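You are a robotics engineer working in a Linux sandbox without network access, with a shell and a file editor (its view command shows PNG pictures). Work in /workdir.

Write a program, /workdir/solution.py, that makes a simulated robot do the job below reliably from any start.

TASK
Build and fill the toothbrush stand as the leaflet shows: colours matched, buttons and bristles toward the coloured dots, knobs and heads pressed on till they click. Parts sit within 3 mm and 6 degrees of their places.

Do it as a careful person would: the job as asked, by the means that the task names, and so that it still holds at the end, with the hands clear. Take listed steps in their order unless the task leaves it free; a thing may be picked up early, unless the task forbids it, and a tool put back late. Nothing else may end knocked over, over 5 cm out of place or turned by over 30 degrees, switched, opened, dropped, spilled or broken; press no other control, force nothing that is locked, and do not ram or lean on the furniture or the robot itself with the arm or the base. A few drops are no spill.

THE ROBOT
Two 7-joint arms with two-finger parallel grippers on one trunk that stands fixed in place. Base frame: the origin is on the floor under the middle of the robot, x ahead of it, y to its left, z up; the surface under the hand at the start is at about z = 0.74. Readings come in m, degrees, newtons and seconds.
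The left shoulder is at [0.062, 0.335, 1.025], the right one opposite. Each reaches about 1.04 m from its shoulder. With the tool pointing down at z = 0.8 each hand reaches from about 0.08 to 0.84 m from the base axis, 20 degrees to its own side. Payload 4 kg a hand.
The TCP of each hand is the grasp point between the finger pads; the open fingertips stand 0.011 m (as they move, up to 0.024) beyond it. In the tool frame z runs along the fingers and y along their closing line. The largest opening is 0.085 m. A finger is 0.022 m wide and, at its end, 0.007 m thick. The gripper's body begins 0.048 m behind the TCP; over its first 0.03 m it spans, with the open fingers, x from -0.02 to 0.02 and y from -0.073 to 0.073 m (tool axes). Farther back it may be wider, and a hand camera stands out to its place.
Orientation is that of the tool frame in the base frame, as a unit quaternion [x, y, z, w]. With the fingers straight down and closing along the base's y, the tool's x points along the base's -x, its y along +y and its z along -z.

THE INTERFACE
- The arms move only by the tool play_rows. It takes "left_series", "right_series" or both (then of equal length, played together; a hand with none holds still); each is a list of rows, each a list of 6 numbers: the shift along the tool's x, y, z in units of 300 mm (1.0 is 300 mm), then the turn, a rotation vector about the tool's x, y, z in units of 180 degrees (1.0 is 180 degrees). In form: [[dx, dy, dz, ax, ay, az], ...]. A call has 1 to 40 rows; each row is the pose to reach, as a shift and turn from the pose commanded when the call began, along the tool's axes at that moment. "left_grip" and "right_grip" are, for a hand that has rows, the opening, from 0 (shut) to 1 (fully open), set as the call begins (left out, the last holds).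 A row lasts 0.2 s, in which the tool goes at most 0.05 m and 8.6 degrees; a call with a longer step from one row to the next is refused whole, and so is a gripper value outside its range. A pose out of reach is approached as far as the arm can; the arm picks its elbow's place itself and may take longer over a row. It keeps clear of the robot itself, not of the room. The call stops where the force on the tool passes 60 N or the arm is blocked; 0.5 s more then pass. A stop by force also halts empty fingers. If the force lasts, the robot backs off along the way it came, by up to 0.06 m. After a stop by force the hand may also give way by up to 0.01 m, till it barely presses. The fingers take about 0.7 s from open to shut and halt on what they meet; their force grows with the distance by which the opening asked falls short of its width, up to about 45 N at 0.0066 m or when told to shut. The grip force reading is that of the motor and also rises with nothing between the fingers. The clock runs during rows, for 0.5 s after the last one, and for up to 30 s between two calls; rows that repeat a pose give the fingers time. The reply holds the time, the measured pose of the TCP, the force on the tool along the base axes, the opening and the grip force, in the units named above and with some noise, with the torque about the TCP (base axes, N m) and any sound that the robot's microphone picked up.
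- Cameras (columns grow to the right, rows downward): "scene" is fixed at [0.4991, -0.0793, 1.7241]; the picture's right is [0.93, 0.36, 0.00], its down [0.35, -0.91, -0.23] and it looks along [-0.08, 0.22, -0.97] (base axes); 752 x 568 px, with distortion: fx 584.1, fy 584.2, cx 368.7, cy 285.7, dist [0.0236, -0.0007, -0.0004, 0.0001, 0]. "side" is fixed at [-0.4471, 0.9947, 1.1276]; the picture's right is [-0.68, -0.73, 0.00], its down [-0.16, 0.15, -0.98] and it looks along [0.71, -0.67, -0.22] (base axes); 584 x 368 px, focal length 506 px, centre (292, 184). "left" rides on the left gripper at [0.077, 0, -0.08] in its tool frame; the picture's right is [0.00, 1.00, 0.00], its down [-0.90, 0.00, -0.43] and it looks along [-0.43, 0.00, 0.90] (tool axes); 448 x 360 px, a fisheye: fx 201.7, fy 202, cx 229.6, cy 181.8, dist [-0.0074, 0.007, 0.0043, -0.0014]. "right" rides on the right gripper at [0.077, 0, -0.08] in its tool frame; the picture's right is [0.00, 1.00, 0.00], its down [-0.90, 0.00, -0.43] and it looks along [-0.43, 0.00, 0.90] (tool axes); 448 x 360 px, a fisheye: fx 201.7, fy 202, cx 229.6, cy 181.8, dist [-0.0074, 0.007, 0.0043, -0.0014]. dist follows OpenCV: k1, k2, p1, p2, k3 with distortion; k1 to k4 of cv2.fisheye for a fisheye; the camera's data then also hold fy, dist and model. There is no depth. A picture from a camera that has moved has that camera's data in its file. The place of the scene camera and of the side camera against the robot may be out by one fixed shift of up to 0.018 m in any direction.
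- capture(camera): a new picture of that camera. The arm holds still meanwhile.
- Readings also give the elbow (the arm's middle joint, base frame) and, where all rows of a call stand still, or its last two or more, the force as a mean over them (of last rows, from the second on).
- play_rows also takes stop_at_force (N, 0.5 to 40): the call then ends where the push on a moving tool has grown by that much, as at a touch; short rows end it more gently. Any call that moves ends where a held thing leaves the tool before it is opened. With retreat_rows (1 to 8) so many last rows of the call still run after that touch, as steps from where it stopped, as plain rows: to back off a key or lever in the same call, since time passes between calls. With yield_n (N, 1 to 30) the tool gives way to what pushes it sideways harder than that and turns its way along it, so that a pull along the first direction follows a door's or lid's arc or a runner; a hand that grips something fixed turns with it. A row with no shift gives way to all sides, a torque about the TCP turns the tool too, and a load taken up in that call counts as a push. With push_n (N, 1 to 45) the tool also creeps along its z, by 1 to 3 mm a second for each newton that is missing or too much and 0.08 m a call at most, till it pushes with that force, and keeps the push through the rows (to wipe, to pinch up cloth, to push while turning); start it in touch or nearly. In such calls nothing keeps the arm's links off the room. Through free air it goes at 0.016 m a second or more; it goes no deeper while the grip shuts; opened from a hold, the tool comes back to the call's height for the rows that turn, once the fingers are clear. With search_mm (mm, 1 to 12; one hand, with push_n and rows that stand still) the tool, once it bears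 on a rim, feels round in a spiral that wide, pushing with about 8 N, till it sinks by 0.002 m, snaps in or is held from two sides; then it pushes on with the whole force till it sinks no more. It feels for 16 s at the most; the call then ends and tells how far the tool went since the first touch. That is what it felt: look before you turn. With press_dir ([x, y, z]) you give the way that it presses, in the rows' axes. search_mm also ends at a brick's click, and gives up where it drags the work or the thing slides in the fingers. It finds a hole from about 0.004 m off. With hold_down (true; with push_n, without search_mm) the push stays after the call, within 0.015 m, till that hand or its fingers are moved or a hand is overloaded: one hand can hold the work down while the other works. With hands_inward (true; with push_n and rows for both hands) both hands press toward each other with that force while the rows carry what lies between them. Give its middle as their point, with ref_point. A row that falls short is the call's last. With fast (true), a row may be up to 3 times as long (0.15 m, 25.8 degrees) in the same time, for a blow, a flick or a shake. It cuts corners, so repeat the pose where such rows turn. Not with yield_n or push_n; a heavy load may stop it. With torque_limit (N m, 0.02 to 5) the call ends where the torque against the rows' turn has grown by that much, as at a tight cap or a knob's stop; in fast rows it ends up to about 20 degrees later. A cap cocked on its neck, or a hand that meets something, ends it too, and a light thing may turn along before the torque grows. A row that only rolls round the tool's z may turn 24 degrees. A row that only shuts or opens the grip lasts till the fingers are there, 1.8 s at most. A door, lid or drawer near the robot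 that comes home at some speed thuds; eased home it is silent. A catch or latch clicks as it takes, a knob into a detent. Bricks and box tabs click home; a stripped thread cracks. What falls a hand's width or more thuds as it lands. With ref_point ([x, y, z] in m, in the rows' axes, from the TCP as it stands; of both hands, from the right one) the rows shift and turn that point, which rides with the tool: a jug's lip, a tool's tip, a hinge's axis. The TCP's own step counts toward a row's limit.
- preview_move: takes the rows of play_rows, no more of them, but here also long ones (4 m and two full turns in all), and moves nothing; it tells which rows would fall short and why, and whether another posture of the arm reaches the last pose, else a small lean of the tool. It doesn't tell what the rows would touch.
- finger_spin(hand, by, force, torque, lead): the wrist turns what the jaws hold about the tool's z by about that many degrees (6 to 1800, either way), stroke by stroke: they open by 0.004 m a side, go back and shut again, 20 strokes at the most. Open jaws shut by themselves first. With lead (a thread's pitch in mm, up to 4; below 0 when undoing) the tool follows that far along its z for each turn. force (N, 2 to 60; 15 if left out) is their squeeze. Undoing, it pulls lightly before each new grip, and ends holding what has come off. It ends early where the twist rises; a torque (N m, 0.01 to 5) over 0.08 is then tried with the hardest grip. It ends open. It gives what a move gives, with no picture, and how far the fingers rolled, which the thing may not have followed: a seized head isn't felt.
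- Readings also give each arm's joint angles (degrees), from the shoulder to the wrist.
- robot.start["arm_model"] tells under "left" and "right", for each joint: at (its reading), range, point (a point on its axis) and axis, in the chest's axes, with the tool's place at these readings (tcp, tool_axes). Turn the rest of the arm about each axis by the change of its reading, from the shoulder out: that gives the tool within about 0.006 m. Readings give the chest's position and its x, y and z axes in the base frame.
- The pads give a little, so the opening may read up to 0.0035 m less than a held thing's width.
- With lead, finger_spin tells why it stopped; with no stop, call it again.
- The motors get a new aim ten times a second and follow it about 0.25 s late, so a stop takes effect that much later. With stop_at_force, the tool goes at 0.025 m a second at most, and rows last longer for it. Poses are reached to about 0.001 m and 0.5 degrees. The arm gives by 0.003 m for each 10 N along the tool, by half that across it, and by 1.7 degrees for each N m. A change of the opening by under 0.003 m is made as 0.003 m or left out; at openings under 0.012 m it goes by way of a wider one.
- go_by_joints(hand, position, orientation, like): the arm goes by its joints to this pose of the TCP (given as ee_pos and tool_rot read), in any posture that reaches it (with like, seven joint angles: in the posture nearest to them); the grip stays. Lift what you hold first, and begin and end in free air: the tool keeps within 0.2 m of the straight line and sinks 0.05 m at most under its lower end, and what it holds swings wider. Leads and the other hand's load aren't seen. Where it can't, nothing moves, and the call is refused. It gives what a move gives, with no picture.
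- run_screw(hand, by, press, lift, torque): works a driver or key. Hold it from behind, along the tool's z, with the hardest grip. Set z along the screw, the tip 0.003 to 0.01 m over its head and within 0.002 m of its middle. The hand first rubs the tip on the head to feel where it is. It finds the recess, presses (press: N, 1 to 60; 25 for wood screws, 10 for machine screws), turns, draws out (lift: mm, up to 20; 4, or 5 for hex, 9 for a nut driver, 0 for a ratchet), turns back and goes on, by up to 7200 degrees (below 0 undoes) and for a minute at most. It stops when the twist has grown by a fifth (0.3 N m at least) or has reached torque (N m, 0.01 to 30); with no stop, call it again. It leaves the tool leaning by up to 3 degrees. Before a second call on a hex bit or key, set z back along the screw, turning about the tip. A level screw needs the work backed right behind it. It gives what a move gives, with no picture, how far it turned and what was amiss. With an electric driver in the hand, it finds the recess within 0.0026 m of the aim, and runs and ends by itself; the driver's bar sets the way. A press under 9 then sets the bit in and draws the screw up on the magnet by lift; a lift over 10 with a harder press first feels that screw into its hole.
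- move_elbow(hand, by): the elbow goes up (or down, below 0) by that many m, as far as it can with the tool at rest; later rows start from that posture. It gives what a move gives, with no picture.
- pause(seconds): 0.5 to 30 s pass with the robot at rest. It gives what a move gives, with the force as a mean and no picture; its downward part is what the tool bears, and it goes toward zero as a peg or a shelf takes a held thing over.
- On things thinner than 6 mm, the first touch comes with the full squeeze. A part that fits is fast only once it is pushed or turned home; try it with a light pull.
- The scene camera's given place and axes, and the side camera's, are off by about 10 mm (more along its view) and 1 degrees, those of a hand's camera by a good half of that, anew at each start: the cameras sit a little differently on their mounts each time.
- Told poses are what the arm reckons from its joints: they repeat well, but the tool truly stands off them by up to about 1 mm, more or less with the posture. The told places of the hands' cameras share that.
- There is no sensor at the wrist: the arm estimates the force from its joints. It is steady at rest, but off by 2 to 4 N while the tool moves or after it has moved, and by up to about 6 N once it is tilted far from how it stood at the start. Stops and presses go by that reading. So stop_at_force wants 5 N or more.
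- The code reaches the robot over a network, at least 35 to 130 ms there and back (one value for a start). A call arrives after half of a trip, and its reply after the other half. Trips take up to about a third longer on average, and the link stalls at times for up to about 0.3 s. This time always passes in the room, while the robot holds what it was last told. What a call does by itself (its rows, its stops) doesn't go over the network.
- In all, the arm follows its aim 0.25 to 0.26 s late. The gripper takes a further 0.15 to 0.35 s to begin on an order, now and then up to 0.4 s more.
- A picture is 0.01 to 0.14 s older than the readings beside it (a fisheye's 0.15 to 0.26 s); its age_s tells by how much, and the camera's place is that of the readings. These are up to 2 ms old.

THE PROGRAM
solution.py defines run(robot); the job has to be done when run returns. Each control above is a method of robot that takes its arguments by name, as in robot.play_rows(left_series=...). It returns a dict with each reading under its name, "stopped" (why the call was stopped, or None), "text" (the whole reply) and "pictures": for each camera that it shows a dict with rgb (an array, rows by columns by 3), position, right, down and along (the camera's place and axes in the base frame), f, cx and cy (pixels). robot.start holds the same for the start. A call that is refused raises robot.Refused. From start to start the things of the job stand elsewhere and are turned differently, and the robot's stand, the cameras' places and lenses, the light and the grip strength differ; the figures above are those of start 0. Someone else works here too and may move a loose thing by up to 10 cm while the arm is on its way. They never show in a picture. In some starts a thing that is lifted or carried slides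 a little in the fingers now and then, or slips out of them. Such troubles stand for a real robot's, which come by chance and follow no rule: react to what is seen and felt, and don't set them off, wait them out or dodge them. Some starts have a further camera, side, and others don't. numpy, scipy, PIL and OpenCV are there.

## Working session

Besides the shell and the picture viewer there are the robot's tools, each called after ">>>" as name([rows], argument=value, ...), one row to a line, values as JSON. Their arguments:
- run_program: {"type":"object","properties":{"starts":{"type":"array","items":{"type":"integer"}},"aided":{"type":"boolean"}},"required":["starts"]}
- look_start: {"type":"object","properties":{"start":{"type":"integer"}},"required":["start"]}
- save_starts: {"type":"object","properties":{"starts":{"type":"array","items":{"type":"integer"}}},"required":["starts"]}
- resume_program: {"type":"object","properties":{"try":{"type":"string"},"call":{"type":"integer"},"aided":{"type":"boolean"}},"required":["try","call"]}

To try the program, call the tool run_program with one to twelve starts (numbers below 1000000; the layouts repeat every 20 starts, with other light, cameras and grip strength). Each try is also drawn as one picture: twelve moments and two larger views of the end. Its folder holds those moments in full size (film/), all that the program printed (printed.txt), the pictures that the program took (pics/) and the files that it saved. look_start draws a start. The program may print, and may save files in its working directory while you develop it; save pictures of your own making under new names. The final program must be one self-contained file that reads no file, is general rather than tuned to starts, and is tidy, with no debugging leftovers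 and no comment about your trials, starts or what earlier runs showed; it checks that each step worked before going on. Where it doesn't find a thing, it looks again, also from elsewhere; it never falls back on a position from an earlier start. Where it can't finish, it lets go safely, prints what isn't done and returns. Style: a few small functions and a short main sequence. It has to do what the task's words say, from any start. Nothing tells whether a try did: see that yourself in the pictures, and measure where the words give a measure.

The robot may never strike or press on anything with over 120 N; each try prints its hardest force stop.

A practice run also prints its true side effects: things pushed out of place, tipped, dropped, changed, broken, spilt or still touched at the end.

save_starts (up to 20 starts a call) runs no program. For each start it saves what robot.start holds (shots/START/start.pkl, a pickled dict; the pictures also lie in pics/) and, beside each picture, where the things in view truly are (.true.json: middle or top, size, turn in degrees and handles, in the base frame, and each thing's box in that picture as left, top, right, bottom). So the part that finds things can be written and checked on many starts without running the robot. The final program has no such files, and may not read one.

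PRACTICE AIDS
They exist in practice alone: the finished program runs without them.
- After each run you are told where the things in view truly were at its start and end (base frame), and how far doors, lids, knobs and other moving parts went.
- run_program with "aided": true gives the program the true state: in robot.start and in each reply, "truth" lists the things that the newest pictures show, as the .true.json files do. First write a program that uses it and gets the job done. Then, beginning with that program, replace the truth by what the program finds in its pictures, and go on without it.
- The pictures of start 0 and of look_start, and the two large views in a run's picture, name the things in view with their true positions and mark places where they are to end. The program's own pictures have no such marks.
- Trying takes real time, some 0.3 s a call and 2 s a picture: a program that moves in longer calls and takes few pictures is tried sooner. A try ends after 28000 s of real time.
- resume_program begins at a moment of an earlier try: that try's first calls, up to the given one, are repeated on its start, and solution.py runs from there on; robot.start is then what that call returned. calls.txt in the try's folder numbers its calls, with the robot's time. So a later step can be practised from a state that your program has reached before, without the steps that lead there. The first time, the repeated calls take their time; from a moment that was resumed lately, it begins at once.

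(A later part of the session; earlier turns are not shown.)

```bash
cd /workdir && for r in 123 138 139 135 132; do echo == $r; awk '/===== post/{p=1} /===== rail/{p=0} p' runs/046_start$r/log.txt | grep -E "=====|plan|inhand|seen_goal|gap|fit take|follow_base" | awk '/gap/{printf "%s ",$4; g=1; next} {if(g)print ""; g=0; print}' | awk '!/plan/ || $0!=l {print} {l=$0}' | cut -c1-165 | grep -v "follow_base" | awk '/plan/{p=$0;next} {if(p)print p; p=""; print}'; done
```

```text
== 123
 172  257 ===== post [ 404.  -158.5  745.7][ 1.2 -0.  -0. ]
 176  262   plan post left grip [271.  -0.] key 90 0 turn 0 tilt 0 > False
-0.1 
 183  275   fit take post.outline [40] sup 0.58 d [-0.1  1.2 -0. ] [-0. -0.  0.] -> [ 405.3 -158.6  745.7] -179.5
 188  286   inhand [-0.6 -0.6  4.5] [-0.2 -0.7  0. ]
 188  286   fit seen_goal marks.<lambda> [41] sup 1.00 d [0.1 1.5 0. ] [ 0. -0.  0.] -> [454.2 179.2 749. ] -0.1
3.7 
 194  294 ===== post [ 405.1 -220.1  745.7][85.2  0.  -0. ]
 200  305   plan post right grip [-88.  -0.] key -90 0 turn 0 tilt 0 > False
0.5 
 206  315   fit take post.outline [44] sup 0.77 d [ 0.3  0.1 -0. ] [ 0.  -0.  -1.1] -> [ 404.4 -220.9  745.7] 1.2
 210  321   inhand [-0.5  0.1  1.1] [ 0.   2.3 -0. ]
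 210  321   fit seen_goal marks.<lambda> [45] sup 0.75 d [ 0.5 -0.4 -0. ] [0. 0. 0.] -> [453.2 -78.5 748.9] 0.2
15.5 15.6 15.6 15.4 15.4 15.3 15.3 15.5 15.8 15.5 15.5 15.4 15.6 13.6 4.2 
== 138
 176  282 ===== post [ 404.2 -120.9  745. ][ 0.7  0.  -0. ]
 180  287   plan post left grip [90.  0.] key -90 0 turn 0 tilt 0 > False
-0.9 
 187  301   fit take post.outline [40] sup 0.81 d [ 0.7 -1.4 -0. ] [ 0.  -0.  -0.5] -> [ 405.5 -122.1  744.9] 179.1
 192  311   inhand [-0.6 -0.5  0.4] [ 0.1  2.8 -0. ]
 192  311   fit seen_goal marks.<lambda> [41] sup 0.58 d [ 1.1 -0.5 -0. ] [ 0.  0. -0.] -> [453.8  21.3 748.8] -0.2
15.4 15.4 15.6 15.4 15.5 15.5 15.4 15.5 15.7 15.5 15.4 15.4 15.5 15.3 15.1 15.4 
 227  350   inhand [-0.8 -0.4  0.6] [ 0.  -0.8 -0. ]
 227  350   fit seen_goal marks.<lambda> [42] sup 0.54 d [ 1.1 -0.7 -0. ] [ 0.  0. -0.] -> [453.8  21.3 748.8] -0.2
14.0 14.6 14.7 14.8 14.9 14.4 3.6 
 245  371 ===== post [404.2 -59.1 745. ][ 0.3 -0.  -0. ]
 249  376   plan post left grip [182.   0.] key -180 0 turn 0 tilt 0 > False
-0.1 
 255  385   fit take post.outline [45] sup 0.86 d [ 0.2 -0.3 -0. ] [-0.   0.  -1.5] -> [406.5 -59.5 745. ] 0.6
 259  391   inhand [-1.   1.  12.1] [ 0.3  1.  -0.1]
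 259  391   fit seen_goal marks.<lambda> [46] sup 0.83 d [ 0.3  0.4 -0. ] [-0. -0. -0.] -> [453.5 278.1 748.7] -0.1
3.9 
== 139
 224  383 ===== post [ 404.1 -120.5  745.1][-0.8  0.  -0. ]
 229  392   plan post left grip [ 0. -0.] key -90 0 turn 0 tilt 0 > False
-0.2 
 236  408   fit take post.outline [54] sup 0.80 d [-1.4 -0.5 -0.1] [ 0.  -0.  -0.6] -> [ 403.  -120.8  745.1] 89.7
 242  422   inhand [-0.8  0.1  1.1] [ 0.2  1.8 -0.1]
 242  422   fit seen_goal marks.<lambda> [55] sup 0.99 d [ 0.5 -1.1 -0. ] [-0.  0.  0.] -> [453.1  21.  748.7] -0.1
15.4 15.3 15.1 15.2 15.3 15.1 15.3 15.2 15.2 15.1 15.2 15.1 15.1 14.8 15.1 15.5 
 277  462   inhand [-0.1 -0.1  0.6] [-0.   1.9 -0. ]
 277  462   fit seen_goal marks.<lambda> [56] sup 0.75 d [ 0.6 -0.3 -0. ] [0. 0. 0.] -> [453.2  21.7 748.7] -0.1
14.4 14.3 14.2 14.5 14.3 14.5 14.3 14.2 14.3 14.3 14.2 14.4 14.2 14.0 14.2 14.9 
 312  503   inhand [-0.8 -0.2 -0. ] [ 0.2 -1.6 -0. ]
 312  503   fit seen_goal marks.<lambda> [57] sup 0.76 d [ 0.3 -0.9 -0. ] [ 0. -0. -0.] -> [452.8  21.2 748.6] -0.2
14.4 14.3 14.6 14.7 14.4 14.4 14.4 14.4 14.5 14.7 14.4 14.3 13.8 14.5 12.3 14.7 
 349  553   inhand [ 0.4  0.5 -0.1] [ 0.1 -2.  -0. ]
2.2 
 359  571   plan post left grip [88. -0.] key 90 0 turn 0 tilt 0 > False
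-0.2 
 365  582   fit take post.outline [60] sup 0.84 d [-1.2 -1.4 -0. ] [ 0.  -0.   0.6] -> [ 403.7 -121.6  745. ] -1.8
 369  588   inhand [-0.4  0.7  0.5] [-0.1 -0.2  0. ]
 369  588   fit seen_goal marks.<lambda> [61] sup 1.00 d [ 0.3 -0.1 -0. ] [-0.  0. -0.] -> [453.   22.4 748.6] -0.1
4.1 
 375  595 ===== post [490.4 448.6 748.7][97.1 83.3  4. ]
 379  624   plan beaker left grip [180.  -8.] key -180 -8 turn 0 tilt 0 > (0, array([320., 440., 741.]))
-0.3 
 386  636   fit take beaker.outline [64] sup 0.86 d [ 0.6 -0.  -0.2] [-0.  -0.  -0.1] -> [540.2 619.3 741.1] -0.1
 390  642   inhand [-0.9 -0.1  1. ] [ 0.  -0.4 -0. ]
3.7 
 393  647   plan post right grip [-180.  -45.] key -180 45 turn 285 tilt 90 > (0, array([ 360., -360.,  741.]))
0.0 0.5 
 464  808   plan post left grip [271.   0.] key -180 0 turn 0 tilt 0 > False
0.1 
 470  817   fit take post.outline [83] sup 0.80 d [-0.1  0.4  0. ] [ 0.  -0.   0.1] -> [404.2 -59.1 743.5] 90.8
 475  826   inhand [-0.1  0.  -0.5] [-0.  0.  0.]
 475  826   fit seen_goal marks.<lambda> [84] sup 0.79 d [-0.   0.4 -0. ] [-0. -0.  0.] -> [452.8 277.7 748.8] -0.1
3.4 
== 135
 189  305 ===== post [ 504.3 -320.7  745. ][-0.5 -0.  -0. ]
 195  317   plan post right grip [-89.  -0.] key -90 0 turn 0 tilt 0 > False
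0.4 
 201  326   fit take post.outline [43] sup 0.85 d [ 0.1 -0.2 -0. ] [ 0.   0.  -0.2] -> [ 505.  -320.3  745. ] 0.8
 205  331   inhand [ 0.1 -0.6  0.6] [-0.1  1.6  0. ]
 205  331   fit seen_goal marks.<lambda> [44] sup 0.86 d [ 0.9 -0.8  0. ] [-0.  0.  0.] -> [ 553.7 -178.8  748.7] -0.1
15.6 15.6 15.7 15.6 15.8 14.4 15.6 4.0 
 225  354 ===== post [ 504.2 -259.   745. ][ 0.9 -0.  -0. ]
 230  362   plan post right grip [-270.   -8.] key 90 -8 turn 0 tilt 0 > False
-0.1 
 236  371   fit take post.outline [47] sup 0.80 d [-0.4 -0.8 -0. ] [-0.  -0.  -0.1] -> [ 504.5 -260.4  745. ] -0.3
 240  378   inhand [-0.7  0.3  0.5] [ 0.2 -0.6 -0. ]
 240  378   fit seen_goal marks.<lambda> [48] sup 0.79 d [ 0.8 -0.1 -0. ] [-0.  0. -0.] -> [553.7  77.9 748.7] 0.1
4.3 
== 132
 171  254 ===== post [ 455.4 -270.7  745.3][88.3  0.  -0. ]
 177  274   plan post right grip [-270.   -0.] key -90 0 turn 0 tilt 0 > False
-0.1 
 184  288   fit take post.outline [40] sup 0.83 d [-0.6 -0.8 -0. ] [ 0.  -0.  -0.3] -> [ 454.8 -272.   745.3] 179.4
 189  298   inhand [-0.7  1.   0.6] [ 0.1  2.4 -0. ]
 189  298   fit seen_goal marks.<lambda> [41] sup 0.64 d [ 0.7  1.  -0. ] [-0.  0.  0.] -> [ 504.  -127.3  748.5] 0.0
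16.0 16.0 15.9 16.0 16.0 15.8 4.8 
 207  320 ===== post [ 454.4 -208.8  745.3][ 0.8 -0.   0. ]
 212  329   plan post right grip [-269.   -8.] key 90 -8 turn 0 tilt 0 > False
-0.3 
 218  337   fit take post.outline [44] sup 0.86 d [ 0.2 -0.6  0. ] [-0.   0.  -1.3] -> [ 454.7 -210.3  745.3] 0.1
 222  344   inhand [-0.2  0.6  0.1] [ 0.4 -0.6 -0.1]
 222  344   fit seen_goal marks.<lambda> [45] sup 0.71 d [-0.2  1.  -0. ] [-0. -0.  0.] -> [502.4 128.7 748.7] 0.2
4.8 
```

```bash
cd /workdir && cat src/g_job.py
```

```text
# ------------------------------------------------------------------ the job

STEPS = (["cup"], ["post"], ["rail"], ["knob"], ["handle"], ["head"], ["beaker", "timer", "tube"])
PECKS = np.vstack([np.zeros((2, 3)), ring(1, 0, count=6)[:, :3], ring(2, 0, count=8)[:, :3]])


def relocate(bench, part, arm):
    """Find the part anew from where the hand is: where it was, then nearby, then from other sides."""
    view, spot = arm.look(), spot_of(part.pose)
    if tilt_of(part.pose):
        part.pose = likeliest(fallen([view], part, [part.pose]))
    else:
        part.pose = likeliest(standing([view], part, grid(spot, 0.008, 0.002), part.pose))
        if part.pose is None:
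            part.pose = likeliest(standing([view], part, bench.free_spots(part, spot, 0.14)))
    if part.pose is None:
        bench.look_round(part, spot)


def same_place(part, pose):
    change = inv(pose) @ part.pose
    return norm(spot_of(change)) < 0.012 and abs(wrap(yaw_of(change), part.kind.period)) < 15


def approach(bench, part, spare=None):
    """Bring a hand over the part, until a new picture confirms where it is; returns the plan."""
    before = None
    for _ in range(9):
        if part.pose is None:
            bench.seek(part)
        plan = bench.plan(part, part.pose, spare)
        if plan is None:
            raise Blocked("no hand can take it to its place")
        confirmed = before is not None and plan.arm is bench.active and same_place(part, before)
        if not confirmed:
            bench.call(plan.arm)
        try:
            bench.hover(plan.arm, part.pose @ plan.grip)
        except Trouble:
            part.tried.append(plan)
            raise
        plan.arm.grip(part.opening)
        if confirmed:
            return plan
        before = part.pose
        relocate(bench, part, plan.arm)
    raise Trouble("it is not where the pictures showed it")


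def descend(bench, arm, hand):
    """Go straight down to a pose from above it."""
    arm.travel(raised(hand, arm.aim[2] - hand[2, 3]), bench.tops(), 0.02)
    if arm.feel(hand) > 0.003 and arm.feel(hand) > 0.003:
        raise Trouble("something is in the fingers' way")


def take(bench, part, plan):
    """Go down, see that a standing part is between the fingers, and grip."""
    arm, pose, fallen = plan.arm, part.pose, tilt_of(part.pose)
    descend(bench, arm, pose @ plan.grip)
    if not fallen:
        spread = 1.5, 1.5, 0.1, 0.05, 0.05, 1
        pose, support = fit_pose([arm.look()], part.outline, pose, spread, upright(spot_of(pose)))
        if support < 0.4:
            raise Trouble("it is not between the fingers")
    if part.name == "tube":
        arm.grip_gently()
    else:
        arm.grip(0)
    if not arm.holds() or abs(arm.reading("width") - part.kind.width * MM) > (0.011 if fallen else 0.003):
        raise Trouble("the fingers missed it")
    part.pose, part.hold, arm.clicked = pose, inv(arm.pose()) @ pose, False
    part.hold[1, 3] = inv(plan.grip)[1, 3]


def seen_in_hand(view, part):
    """The part's pose in the hand's frame, as the picture shows it; it may have slid or tilted between the pads."""
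    def colour(poses):
        return (0.5 * (part.colour is not None) + (part.name == "tube")) * part.likeness(view, poses)

    hold, pose = part.hold, view.hand @ part.hold
    pivot = view.hand @ rigid([0, 0, part.kind.depth * MM], Rotation.from_euler("y", np.arctan2(*-hold[[0, 2], 2])))
    tilts = np.arange(-15, 16, 1.5)
    rolls = tilts if part.name == "head" else [0]
    poses, slides = variants(pose, pivot, np.arange(-3, 4, 1.5), [0], np.arange(-3, 22, 1.5), rolls, tilts, [0])
    outline, doubts = part.outline(apply(inv(pose), view.eye) / MM), 0.01 * norm(slides * [3, 1, 1, 1, 1, 1], axis=1)
    merits = np.concatenate([agreement(view, outline, chunk) + colour(chunk) for chunk in chunks(poses)]) - 0.5 * doubts
    # Each fit has a start, a share of the spread and a doubt that its merit has to outweigh.
    starts = [(pose, 0.25, 0), (pose, 1, 0.02)] + [(poses[k], 1, 0.12 + doubts[k]) for k in peaks(slides, merits, 4, 3)]
    spread = np.array([1, 0.5, 1.5, 1 if part.name == "head" else 0.2, 1, 4 if part.name == "handle" else 0.2])
    fits = [(*fit_pose([view], part.outline, start, share * spread, pivot), doubt) for start, share, doubt in starts]
    pose, support, _ = max(fits, key=lambda fit: fit[1] + colour(fit[0][None]) - fit[2])
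    return inv(view.hand) @ pose if support > 0.4 else hold


def carry(bench, part, arm, pose):
    """Bring the held part to a little above a pose and see how it then sits in the hand; returns the picture."""
    arm.travel(raised(pose @ inv(part.hold), (part.kind.lead + 42) * MM), bench.tops(part), norm(spot_of(part.hold)),
               max(0.1, (part.kind.steps[0][0] + 15) * MM))
    view = arm.look()
    if not arm.holds():
        raise Trouble("it slipped out of the fingers")
    part.hold = seen_in_hand(view, part)
    return view


def insert(arm, part, pose, tight=False):
    """Lower the held part to a pose, trying a little aside where it is caught. Returns whether it got there."""
    hand, gap = pose @ inv(part.hold), (part.kind.lead + 3) * MM
    for offset in PECKS:
        aside = upright(offset * MM) @ hand
        arm.go(arm.aim_for(raised(aside, gap + 0.004)))
        reached = arm.feel(raised(aside, -0.004), 0.0025) < 0.001
        if tight and reached:
            return False
        if tight:
            arm.press(20)
        gap = arm.pose()[2, 3] - hand[2, 3]
        if gap < part.kind.slack * MM or arm.clicked:
            return True
    return False


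def set_down(bench, part, arm, pose):
    """Stand the held part at a pose on the table or in its rack."""
    carry(bench, part, arm, pose)
    insert(arm, part, pose)
    arm.grip(part.opening)
    part.pose = pose


@contextmanager
def holding(bench, part, plan):
    """Take the part; where what is then done with it fails, it is set back or, if it has fallen, looked for."""
    arm = plan.arm
    part.tried.append(plan)
    take(bench, part, plan)
    try:
        yield
    except Trouble:
        if arm.holds():
            set_down(bench, part, arm, part.pose)
        else:
            part.pose = part.hold = None
            bench.look_round(part, arm.aim[:3])
            for other in bench.named(*next(step for step in STEPS if part.name in step)):
                other.placed &= other.name in ("knob", "head")  # it may have hit those that are not pressed on
        raise
    finally:
        part.hold = None


def push_clear(bench, part):
    """Push the part into the open with the shut fingertips and look for it again; returns whether there was a way."""
    arm, hand, push = bench.way_out(part) or (None, None, None)
    if arm is not None:
        bench.call(arm)
        bench.hover(arm, hand)
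        arm.grip(0)
        descend(bench, arm, hand)
        arm.feel(upright(push) @ hand_pose(arm.aim))
        bench.look_round(part, part.bulk().mean(0) + push)
    return arm is not None


def set_aside(bench, parts):
    """Set the first of these parts that can be moved down on a free place; returns whether there was one."""
    for part in parts:
        place = bench.spare_place(part)
        if place is not None:
            plan, fallen = approach(bench, part, place), tilt_of(part.pose)
            with holding(bench, part, plan):
                set_down(bench, part, plan.arm, place @ upright(yaw=plan.turn))
            if fallen:
                bench.look_round(part, spot_of(place))
            return True
    return False


def make_way(bench, part):
    """Move the part, or a neighbour that keeps the hands from it; failing that, look at it again."""
    def gap(other):
        return cKDTree(part.bulk()[:, :2]).query(other.bulk()[:, :2])[0].min()

    near = [other for other in bench.parts
            if other is not part and other.pose is not None and not other.placed and gap(other) < 0.11]
    loose = sorted((other for other in near if not other.kind.rack), key=lambda other: -other.kind.pinch)
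    racked = sorted((other for other in near if other.kind.rack), key=gap)
    if not (set_aside(bench, [part, *loose]) or push_clear(bench, part) or set_aside(bench, racked)):
        bench.look_round(part, part.bulk().mean(0))


def seen_goal(bench, part, view):
    """The part's place; that of a post or a head is on the socket or the shaft as the picture shows it."""
    goal = bench.goal(part)
    if part.name == "post":
        socket = rectangle(8.35, 8.35, 10)
        pose, support = fit_pose([view], lambda eye: socket, goal, (1.5, 1.5, 0.02, 0.02, 0.02, 0.02))
        goal = pose if support > 0.6 else goal
    if part.name == "head":
        handle = next(other for other in bench.named("handle") if other.colour == part.colour)
        pose, support = fit_pose([view], handle.body, handle.pose, (0.3, 0.3, 0.1, 1, 1, 0.1))
        goal[:2, 3] = apply(pose if support > 0.4 else handle.pose, 0.15 * UP)[:2]
    return goal


def put(bench, part, plan):
    """Carry the held part to its place and put it in."""
    arm, turn = plan.arm, upright(yaw=plan.turn)
    for _ in range(3):
        view = carry(bench, part, arm, bench.goal(part) @ turn)
        if not bench.follow_base(view, [part.bulk(view.hand @ part.hold)]):
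            bench.follow_base(arm.look(), guess=bench.find_base(arm))
            continue
        goal = seen_goal(bench, part, view) @ turn
        if insert(arm, part, goal, part.loose):
            part.pose = goal
            return
    raise Trouble("it does not go in")


def click(part, plan):
    """Press a part home from above with the shut fingertips."""
    arm, hand = plan.arm, part.pose @ plan.grip
    arm.grip(part.opening)
    arm.rise(arm.aim[2] + 0.045 - part.kind.depth * MM)
    arm.go(arm.aim_for(raised(hand, 0.05 - part.kind.depth * MM)))
    arm.grip(0)
    arm.feel(hand, 0.0025)
    arm.press(55)


def inspect(bench, part, arm):
    """Let go of the part and measure how it stands, a handle from the front; a brush may lean about its foot."""
    arm.grip(part.opening)
    bench.hover(arm, part.pose @ upright([-0.03, 0, 0]) @ part.grip() if part.name == "handle" else hand_pose(arm.aim))
    view = arm.look()
    bench.follow_base(view, [part.bulk()])
    faced = face([view], part, part.pose) if part.name == "handle" else part.pose
    if abs(wrap(yaw_of(faced) - yaw_of(part.pose))) > 10:
        part.pose = faced
    turn = 4 if part.kind.period > 15 else 0.01
    spread = (0.5, 0.5, 0.1, 1, 1, turn) if part.name in ("handle", "head") else (2, 2, 0.1, 0.05, 0.05, turn)
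    foot = raised(part.pose, -0.14 * (part.name == "head"))
    part.pose, support = fit_pose([view], part.outline, part.pose, spread, foot)
    if support < 0.52:
        raise Trouble("it is not seen in its place")


def sits(bench, part):
    """Whether the part is where the leaflet has it; its first tries have to be the more exact."""
    off = inv(bench.goal(part)) @ part.pose
    turn = abs(wrap(yaw_of(off), part.kind.period)) * (part.kind.period > 15)
    near = norm(spot_of(off)[:2]) < 0.003 and abs(off[2, 3]) < 0.004
    return near and not part.loose and turn < min(3 + 0.7 * len(part.tried), 5)


def move(bench, part, plan):
    """Take the part and put it in its place."""
    arm = plan.arm
    with holding(bench, part, plan):
        put(bench, part, plan)
    if part.loose and not arm.clicked:
        click(part, plan)
    part.loose &= not arm.clicked
    part.placed = arm.clicked


def let_go(arm, part):
    """Open the hand and withdraw it; what it still holds is first lowered until it stands."""
    if arm.holds():
        hand = hand_pose(arm.aim)
        arm.feel(raised(hand, TABLE + (part.kind.pinch + part.kind.depth - 10) * MM - hand[2, 3]))
    arm.grip(max(part.opening, arm.reading("width") + 0.012))
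    arm.park()


def advance(bench, part):
    """Bring a part to its place or, where no hand can, make way for it."""
    try:
        plan = approach(bench, part)
    except Blocked:
        return make_way(bench, part)
    if not sits(bench, part):
        move(bench, part, plan)
    inspect(bench, part, plan.arm)
    part.placed |= sits(bench, part)


def install(bench, part):
    """Try a few times to get a part to its place, starting afresh where a step fails."""
    for _ in range(5):
        if part.placed:
            return
        try:
            advance(bench, part)
        except Trouble as trouble:
            print(f"{part}: {trouble}")
            let_go(bench.active, part)
            if isinstance(trouble, Lost):
                return


def run(robot):
    bench = Bench(robot)
    try:
        bench.survey()
        for step in STEPS:
            parts = bench.named(*step)
            for part in 4 * parts:
                install(bench, part)
            if not all(part.placed for part in parts):
                raise Trouble("a part does not get to its place")
    except Trouble as trouble:
        print(f"Stopped: {trouble}. Not done: {', '.join(str(part) for part in bench.parts if not part.placed)}")
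    bench.active.rise(HIGH)
```

```bash
cd /workdir && cat src/f_bench.py
```

```text
# ------------------------------------------------------------------ the bench

# Places to look from: the first on the table, the others from the base and toward the arm's own side.
FIRST_LOOKS = ((0.45, 0.05), (0.4, 0.15), (0.55, -0.05), (0.56, 0.22))
CLOSE_LOOKS = ((0.01, 0, 0.96, 0, -5), (0.05, -0.06, 0.875, 0, -10), (0.04, 0.06, 0.875, 15, 0),
               (0.03, 0.05, 0.875, 70, 0), (-0.01, 0.03, 0.875, 130, 0), (0.02, 0, 0.875, 10, -25),
               (0, 0, 1.06, 0, -10))
WIDE_LOOKS = ((0.1, 0.1, 1.08, 0, -10), (-0.05, 0.2, 1.08, 0, 0), (-0.05, 0.38, 1.08, 0, 0), (0.11, 0.35, 1.08, 0, -5))
OTHER_LOOKS = ((-0.1, 0.03, 1.06, 90), (-0.08, 0.3, 1.06, 120), (0.1, 0.48, 1.06, 90), (0.12, 0.2, 1.08, 70))
SEARCH_ORDER = ("handle", "head", "rail", "post", "cup", "beaker", "timer", "tube", "knob")

WORK_AREA, SAFE_AREA = (0.3, 0.62), (0.215, 0.52)  # half the depth and width: to search in, and to put things in
SIGHT = np.linspace([0.077, 0, -0.08], [0.02, 0, -0.007], 10)  # from the camera toward the pads

Plan = namedtuple("Plan", "arm yaw lean grip turn")


class Bench:
    """What is known of the things on the table, and the arms that work there."""

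    def __init__(self, robot):
        self.arms = [Arm(robot, side) for side in ("left", "right")]
        copies = {"cup": COLOURS, "handle": COLOURS, "head": COLOURS, "post": [None] * 2, "knob": [None] * 2}
        self.parts = [Part(name, colour) for name in KINDS for colour in copies.get(name, [None])]
        self.active, self.base, self.stations = self.arms[0], None, None
        self.leaflet, self.racks = [], []

    def named(self, *names):
        return [part for part in self.parts if part.name in names]

    def table(self):
        return self.base[2, 3] - BASE_HEIGHT

    def middle(self):
        return spot_of(self.base) + [0.06, 0, 0]

    def outside(self, spots):
        """How far these spots are from the area that keeps clear of the table's edges."""
        return norm(np.maximum(abs(spots - self.middle())[..., :2] - SAFE_AREA, 0), axis=-1)

    def call(self, arm):
        """Make room for this arm, or straighten its posture where its elbow has swung aside."""
        if self.active is not arm or abs(arm.reading("joint angles")[2]) > 45:
            self.active.park()
        self.active = arm

    def tops(self, but=None, racks=True):
        """Points on all that stands on the table."""
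        parts = [part.bulk() for part in self.parts if part is not but and part.pose is not None]
        return np.vstack([apply(self.base, BASE_TOP), *self.leaflet, *parts, *self.racks * racks])

    def hover(self, arm, hand, least=TABLE):
        """Stand safely above a pose."""
        tops, aim = self.tops(), arm.aim_for(hand)
        aim[2] = max(headroom(aim[None], tops, 0.03)[0], least)
        arm.travel(hand_pose(arm.within_reach(aim)), tops)

    def tour(self, arm, looks):
        self.call(arm)
        arm.rise(HIGH)
        arm.grip(0.085)
        x, y, _ = spot_of(self.base)
        return [arm.look_from(x + dx, y + arm.sign * dy, *rest) for dx, dy, *rest in looks]

    def find_base(self, arm):
        """Find the base by its dots; returns its rough pose."""
        self.call(arm)
        arm.rise(HIGH)
        for x, y in FIRST_LOOKS:
            base = base_in(arm.look_from(x, arm.sign * y, 1.08, 0, -5), [x, arm.sign * y])
            if base is not None:
                return base
        raise Trouble("the base is not found")

    def measure_base(self, arm):
        """Measure the base from close by, and with it this arm's camera."""
        for again in range(3):
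            if again or self.base is None:
                self.base = self.find_base(arm)
            views = self.tour(arm, CLOSE_LOOKS)
            measured = calibrate(views, self.base)
            if measured is not None:
                arm.mount, self.base = measured
                arm.border = arm.sign * self.base[1, 3] + WORK_AREA[1]
                self.stations = read_stations(views, self.base)
                return
        raise Trouble("the base does not match its pictures")

    def follow_base(self, view, held=(), guess=None):
        """Measure anew where the stand is; returns whether the picture shows it there."""
        placed = [part for part in self.parts if part.placed]
        bodies = [*held, *(part.bulk() for part in placed)]
        marks = BASE_MARKS[view.shows(view.project(posed(BASE_MARKS, self.base)[0]), bodies) > 0]
        for rail in (part for part in placed if part.name == "rail"):
            points, tangents = posed(rail.body(None), inv(self.base) @ rail.pose)
            marks = np.vstack([marks, np.hstack([points / MM, tangents])])
        base, support = fit_pose([view], lambda eye: marks, self.base if guess is None else guess,
                                 (1.5, 1.5, 0.1, 0.02, 0.02, 0.3), reaches=(4, 2, 1.5))
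        if support > 0.45:
            for part in placed:
                part.pose = base @ inv(self.base) @ part.pose
            self.base = base
        return support > 0.45

    def free_spots(self, part, middle, half, racks=False):
        """Where the part may be on the free table round a spot; in its rack too, unless racks count as in the way."""
        spots = grid([*middle[:2], self.table() + part.kind.rest * MM * (not racks)], half, 0.004)
        room = cKDTree(self.tops(part, racks)[:, :2]).query(spots[:, :2])[0]
        return spots[room > np.clip(0.7 * part.kind.steps[0][0], 8, 14) * MM]

    def search(self, part, views, middle, half):
        """Look round a spot for a lost part. It may stand, lie or lean on the table or on wood, but not be in them."""
        def nearby(*groups):
            spots = np.vstack([group + shift for group in groups for shift in grid([0, 0, 0], 0.0025, 0.005)])
            return spots[(abs(spots[:, :2] - middle[:2]) < half).all(1)]

        def sunk(pose):
            core = apply(pose, np.outer(np.linspace(0.15, 0.85, 6), part.length * MM * UP))
            x, y, z = (wood[:, None] - core).T
            in_wood = (np.hypot(x, y) < 0.004) & (z > 0.002) & (z < 0.04)
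            return tilt_of(pose) < 180 and (core[:, 2].min() < TABLE or in_wood.any())

        others = [other for other in self.parts if other is not part and other.pose is not None]
        misleading = [other.bulk() for other in others if other.length > 30 or other.colour == (part.colour or "")]
        for view in views:
            view.free = view.free_of(misleading)
        rails = [other.bulk() for other in others if other.name == "rail"]
        wood = nearby(apply(self.base, BASE_TOP), *self.racks, *rails)
        seats = nearby(*(spot_of(self.goal(other)) for other in self.parts))
        stands = np.vstack([self.free_spots(part, middle, half), wood, seats])
        rests = np.vstack([self.free_spots(part, middle, half, True), wood]) + 0.004 * UP
        down = [choice for choice in fallen(views, part, fallen_guesses(views, part, rests)) if not sunk(choice[1])]
        return likeliest([*standing(views, part, stands, rise=4), *down])

    def look_round(self, part, spot):
        """Look for a lost part from three sides of a spot, and then from closer by."""
        views = []
        for height, away, half, yaws in ((HIGH, 0.11, 0.2, (70, 180, 290)), (TABLE + 0.2, 0.05, 0.11, (260, 150, 50))):
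            arm = max(self.arms, key=lambda arm: arm.sign * spot[1] + 0.2 * (arm is self.active))
            self.call(arm)
            arm.rise(HIGH)
            arm.grip(0.085)
            for yaw in bearing(spot - arm.shoulder) + arm.sign * np.array(yaws):
                x, y, _ = apply(upright(spot, yaw), np.array([-away, 0, 0]))
                self.hover(arm, hand_pose([x, y, 0, yaw, 0, 0]), height)
                views.append(arm.look())
            part.pose = self.search(part, views, spot, half)
            spot = spot if part.pose is None else spot_of(part.pivot(part.pose))
        self.call(arm)

    def seek(self, part):
        """Look over the whole table for a lost part, and then closely at what may be it."""
        for looks in (WIDE_LOOKS, OTHER_LOOKS):
            for arm in sorted(self.arms, key=lambda arm: arm is not self.active):
                guess = self.search(part, self.tour(arm, looks), self.middle(), WORK_AREA)
                if guess is not None:
                    self.look_round(part, spot_of(part.pivot(guess)))
                if part.pose is not None:
                    return
        raise Lost("it is not found")

    def survey(self):
        """Find the base, the leaflet and the parts, and give each part its site."""
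        for arm in self.arms:
            arm.park()
        views = []
        for arm in self.arms:
            self.measure_base(arm)
            views += self.tour(arm, WIDE_LOOKS)
        leaflet = find_leaflet(views, self.base)
        if leaflet is not None:
            sheet = [on_leaflet(share, y) for share in np.linspace(0, 1, 21) for y in range(-210, 211, 12)]
            self.leaflet = [apply(leaflet, np.array(sheet) * MM)]
        for part in sorted(self.parts, key=lambda part: SEARCH_ORDER.index(part.name)):
            part.pose = likeliest(standing(views, part, self.free_spots(part, self.middle(), WORK_AREA)))
        for part in self.parts:
            part.site = (BACK_X, self.stations.get(part.colour, 0))
            if part.name in FRONT_POCKETS:
                part.site = (FRONT_X, FRONT_POCKETS[part.name][0])
        for name in ("post", "knob"):
            pair = sorted(self.named(name), key=lambda part: 0 if part.pose is None else -part.pose[1, 3])
            for part, y in zip(pair, POST_SITES):
                part.site = (BACK_X, y)
        for part in (part for part in self.parts if part.pose is None):
            with suppress(Lost):
                self.seek(part)
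        self.racks = [grid(spot_of(part.pose) + (part.kind.rack - part.kind.rest) * MM * UP, (0.02, 0.024), 0.01)
                      for part in self.parts if part.kind.rack and part.pose is not None]

    def goal(self, part):
        return self.base @ upright(np.array([*part.site, part.kind.seat]) * MM)

    def hands(self, part, pose, fallen):
        """For each grip that can be had, the hand's pose; it points down, its fingertips clear of what is below."""
        half, tops, hands = part.opening / MM / 2 + 4, self.tops(part), {}
        lowest = np.array([(101, 0, -78), *itertools.product((-11, 0, 11), (-half, half), [23])]) * MM
        for grip in part.grips(fallen):
            hand = pose @ part.grip(*grip)
            if hand[2, 2] < -0.63 and abs(hand[2, 1]) < (0.3 if lies(pose) else 0.45):
                points = apply(hand, lowest)
                under = norm(points[:, None, :2] - tops[:, :2], axis=2) < (0.009 if tilt_of(pose) else 0)
                lift = max(0, *(np.where(under, tops[:, 2], self.table()).max(1) + 0.002 - points[:, 2]))
                tips = points[1:, 2].reshape(3, 2).min(0).mean() + lift
                if lift < 0.003 or tilt_of(pose) and tips < apply(pose, grip[2] * MM * UP)[2] + 0.002:
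                    hands[grip] = raised(hand, lift)
        return hands

    def strains(self, part, pose, hands, opening, watch=False):
        """For each arm and each of these hands, how awkward it is to be at the part and, if asked, to watch it."""
        tops, ground, middle = self.tops(part), pose[2, 3] * (not tilt_of(pose)), apply(pose, part.kind.pinch * MM * UP)
        height = headroom(middle[None], tops, (part.kind.pinch + part.kind.depth) * MM if opening else 0.03)[0]
        away = norm(tops[:, :2] - middle[:2], axis=1)
        near = tops[(away > 0.008) & (away < 0.17 + np.maximum(tops[:, 2] - middle[2], 0))]
        columns = np.vstack([near - drop * UP for drop in np.arange(0, 0.25, 0.012)])
        columns = columns[columns[:, 2] > max(ground + 0.012 if ground > TABLE + 0.006 else TABLE, middle[2] - 0.04)]
        screen = cKDTree(columns)
        return {(arm, *angles): arm.strain(hand, opening, columns, height)
                + 2 * (watch and screen.query(apply(hand, SIGHT))[0].min() < 0.012)
                for arm in self.arms for angles, hand in hands.items()}

    def plan(self, part, source, spare=None):
        """The easiest way for one hand to take the part to its place, or to a spare one; or None."""
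        def cost(arm, yaw, lean, height, end):
            odd = abs(height - part.length / 2) / 60 if fallen else (lean / 22) ** 2 + 6 * (yaw not in part.kind.grips)
            tried = sum(1 / (1 + abs(wrap(yaw - old.yaw)) / 40 + abs(lean - old.lean) / 12)
                        for old in part.tried if old.arm is arm)
            return (picks[arm, yaw, lean, height] + puts[arm, end, lean, height] + odd + tried
                    + abs(wrap(end - yaw)) / 900 + 0.2 * (arm is not self.active))

        fallen, goal = tilt_of(source) > 0, self.goal(part) if spare is None else spare
        if fallen and spare is None:
            return None
        hands, ends = self.hands(part, source, fallen), self.hands(part, goal, fallen)
        picks = self.strains(part, source, hands, part.opening, watch=True)
        puts = self.strains(part, goal, ends, part.opening)
        ways = [(arm, yaw, lean, height, end) for (arm, yaw, lean, height), pick in picks.items() if pick < np.inf
                for end, *same in ends if same == [lean, height] and puts[arm, end, lean, height] < np.inf
                and (fallen or (end - yaw) % part.kind.period == 0)]
        if not ways:
            return None
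        arm, yaw, lean, height, end = min(ways, key=lambda way: cost(*way))
        return Plan(arm, yaw, lean, inv(source) @ hands[yaw, lean, height], end - yaw)

    def spare_place(self, part):
        """A free place on the table from which the part gets on, more upright if it has fallen; or None."""
        spots = grid([max(0.44, self.base[0, 3] - 0.03), 0, self.table()], (0.12, 0.44), 0.04)
        spots = spots[self.outside(spots) == 0]
        others, tilt = cKDTree(self.tops(part)[:, :2]), tilt_of(part.pose)
        spots = spots[peaks(spots, others.query(spots[:, :2])[0], 8, 0.1)]
        lying = [(90, heading) for heading in (230, 50, 270, 90, 180, 0)]
        stances = [(0, 0)] * (tilt < 180) + lying * (tilt > 0) + [(180, 0)] * (tilt > 90)
        for (tilt, heading), spot in itertools.product(stances, spots):
            place = upright(spot) @ part.stance(tilt, heading * np.sign(spot[1]))
            onward = upright(spot) if tilt else None
            if (others.query(part.bulk(place)[:, :2])[0].min() > 0.035 and norm(spot - part.bulk().mean(0)) > 0.06
                    and (tilt_of(part.pose) == 180 or self.plan(part, place, onward))
                    and self.plan(part, part.pose, place)):
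                return place
        return None

    def free_pushes(self, part):
        """The pushes that bring the part farther from all else and no nearer to the table's edges, the best first."""
        def gaps(push):
            return others.query((part.bulk() + push)[:, :2])[0]

        def safe(push):
            return self.outside(part.bulk().mean(0) + push) <= self.outside(part.bulk().mean(0))

        def free(push):
            return all((gaps(share * push) < 0.006).sum() <= (gaps(0) < 0.006).sum() + 2
                       for share in np.linspace(0, 1, 8))

        others, lying = cKDTree(self.tops(part)[:, :2]), tilt_of(part.pose) == 90
        ways = [upright(yaw=bearing(part.pose[:3, 2]) + yaw)[:3, 0] for yaw in range(0, 360, 90 if lying else 30)]
        pushes = [length * way for way in ways for length in (0.03, 0.06, 0.1, 0.15)]
        pushes = [push for push in pushes if gaps(push).min() > gaps(0).min() + 0.005 and safe(push) and free(push)]
        return sorted(pushes, key=lambda push: 0.1 * norm(push) - min(gaps(push).min(), 0.06))

    def way_out(self, part):
        """The arm, the hand's pose and the push by which shut fingertips bring the part into the open; or None."""
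        tops, bulk = self.tops(part), part.bulk()
        for push, aside, gap in itertools.product(self.free_pushes(part)[:8], (0, 0.007, -0.007), (0.016, 0.008)):
            tip = bulk.mean(0) - unit(push) * (np.ptp(bulk @ unit(push)) / 2 + gap) + aside * np.cross(unit(push), UP)
            tip[2] = tops[norm(tops[:, :2] - tip[:2], axis=1) < 0.013, 2].max(initial=TABLE) + 0.003
            hands = {(yaw, lean): hand_pose([*tip + 2e-4 * abs(lean) * UP, yaw, lean, 0]) @ upright(-0.024 * UP)
                     for yaw in ANY[::2] for lean in LEANS[1::2] if tip[2] < bulk[:, 2].max() - 0.003}
            starts = self.strains(part, part.pose, hands, 0)
            pushed = {key: upright(push) @ hand for key, hand in hands.items()}
            ends = self.strains(part, upright(push) @ part.pose, pushed, 0)
            costs = {key: starts[key] + ends[key] + (key[2] / 22) ** 2 for key in starts}
            if min(costs.values(), default=np.inf) < np.inf:
                arm, yaw, lean = min(costs, key=costs.get)
                return arm, hands[yaw, lean], push
        return None
```

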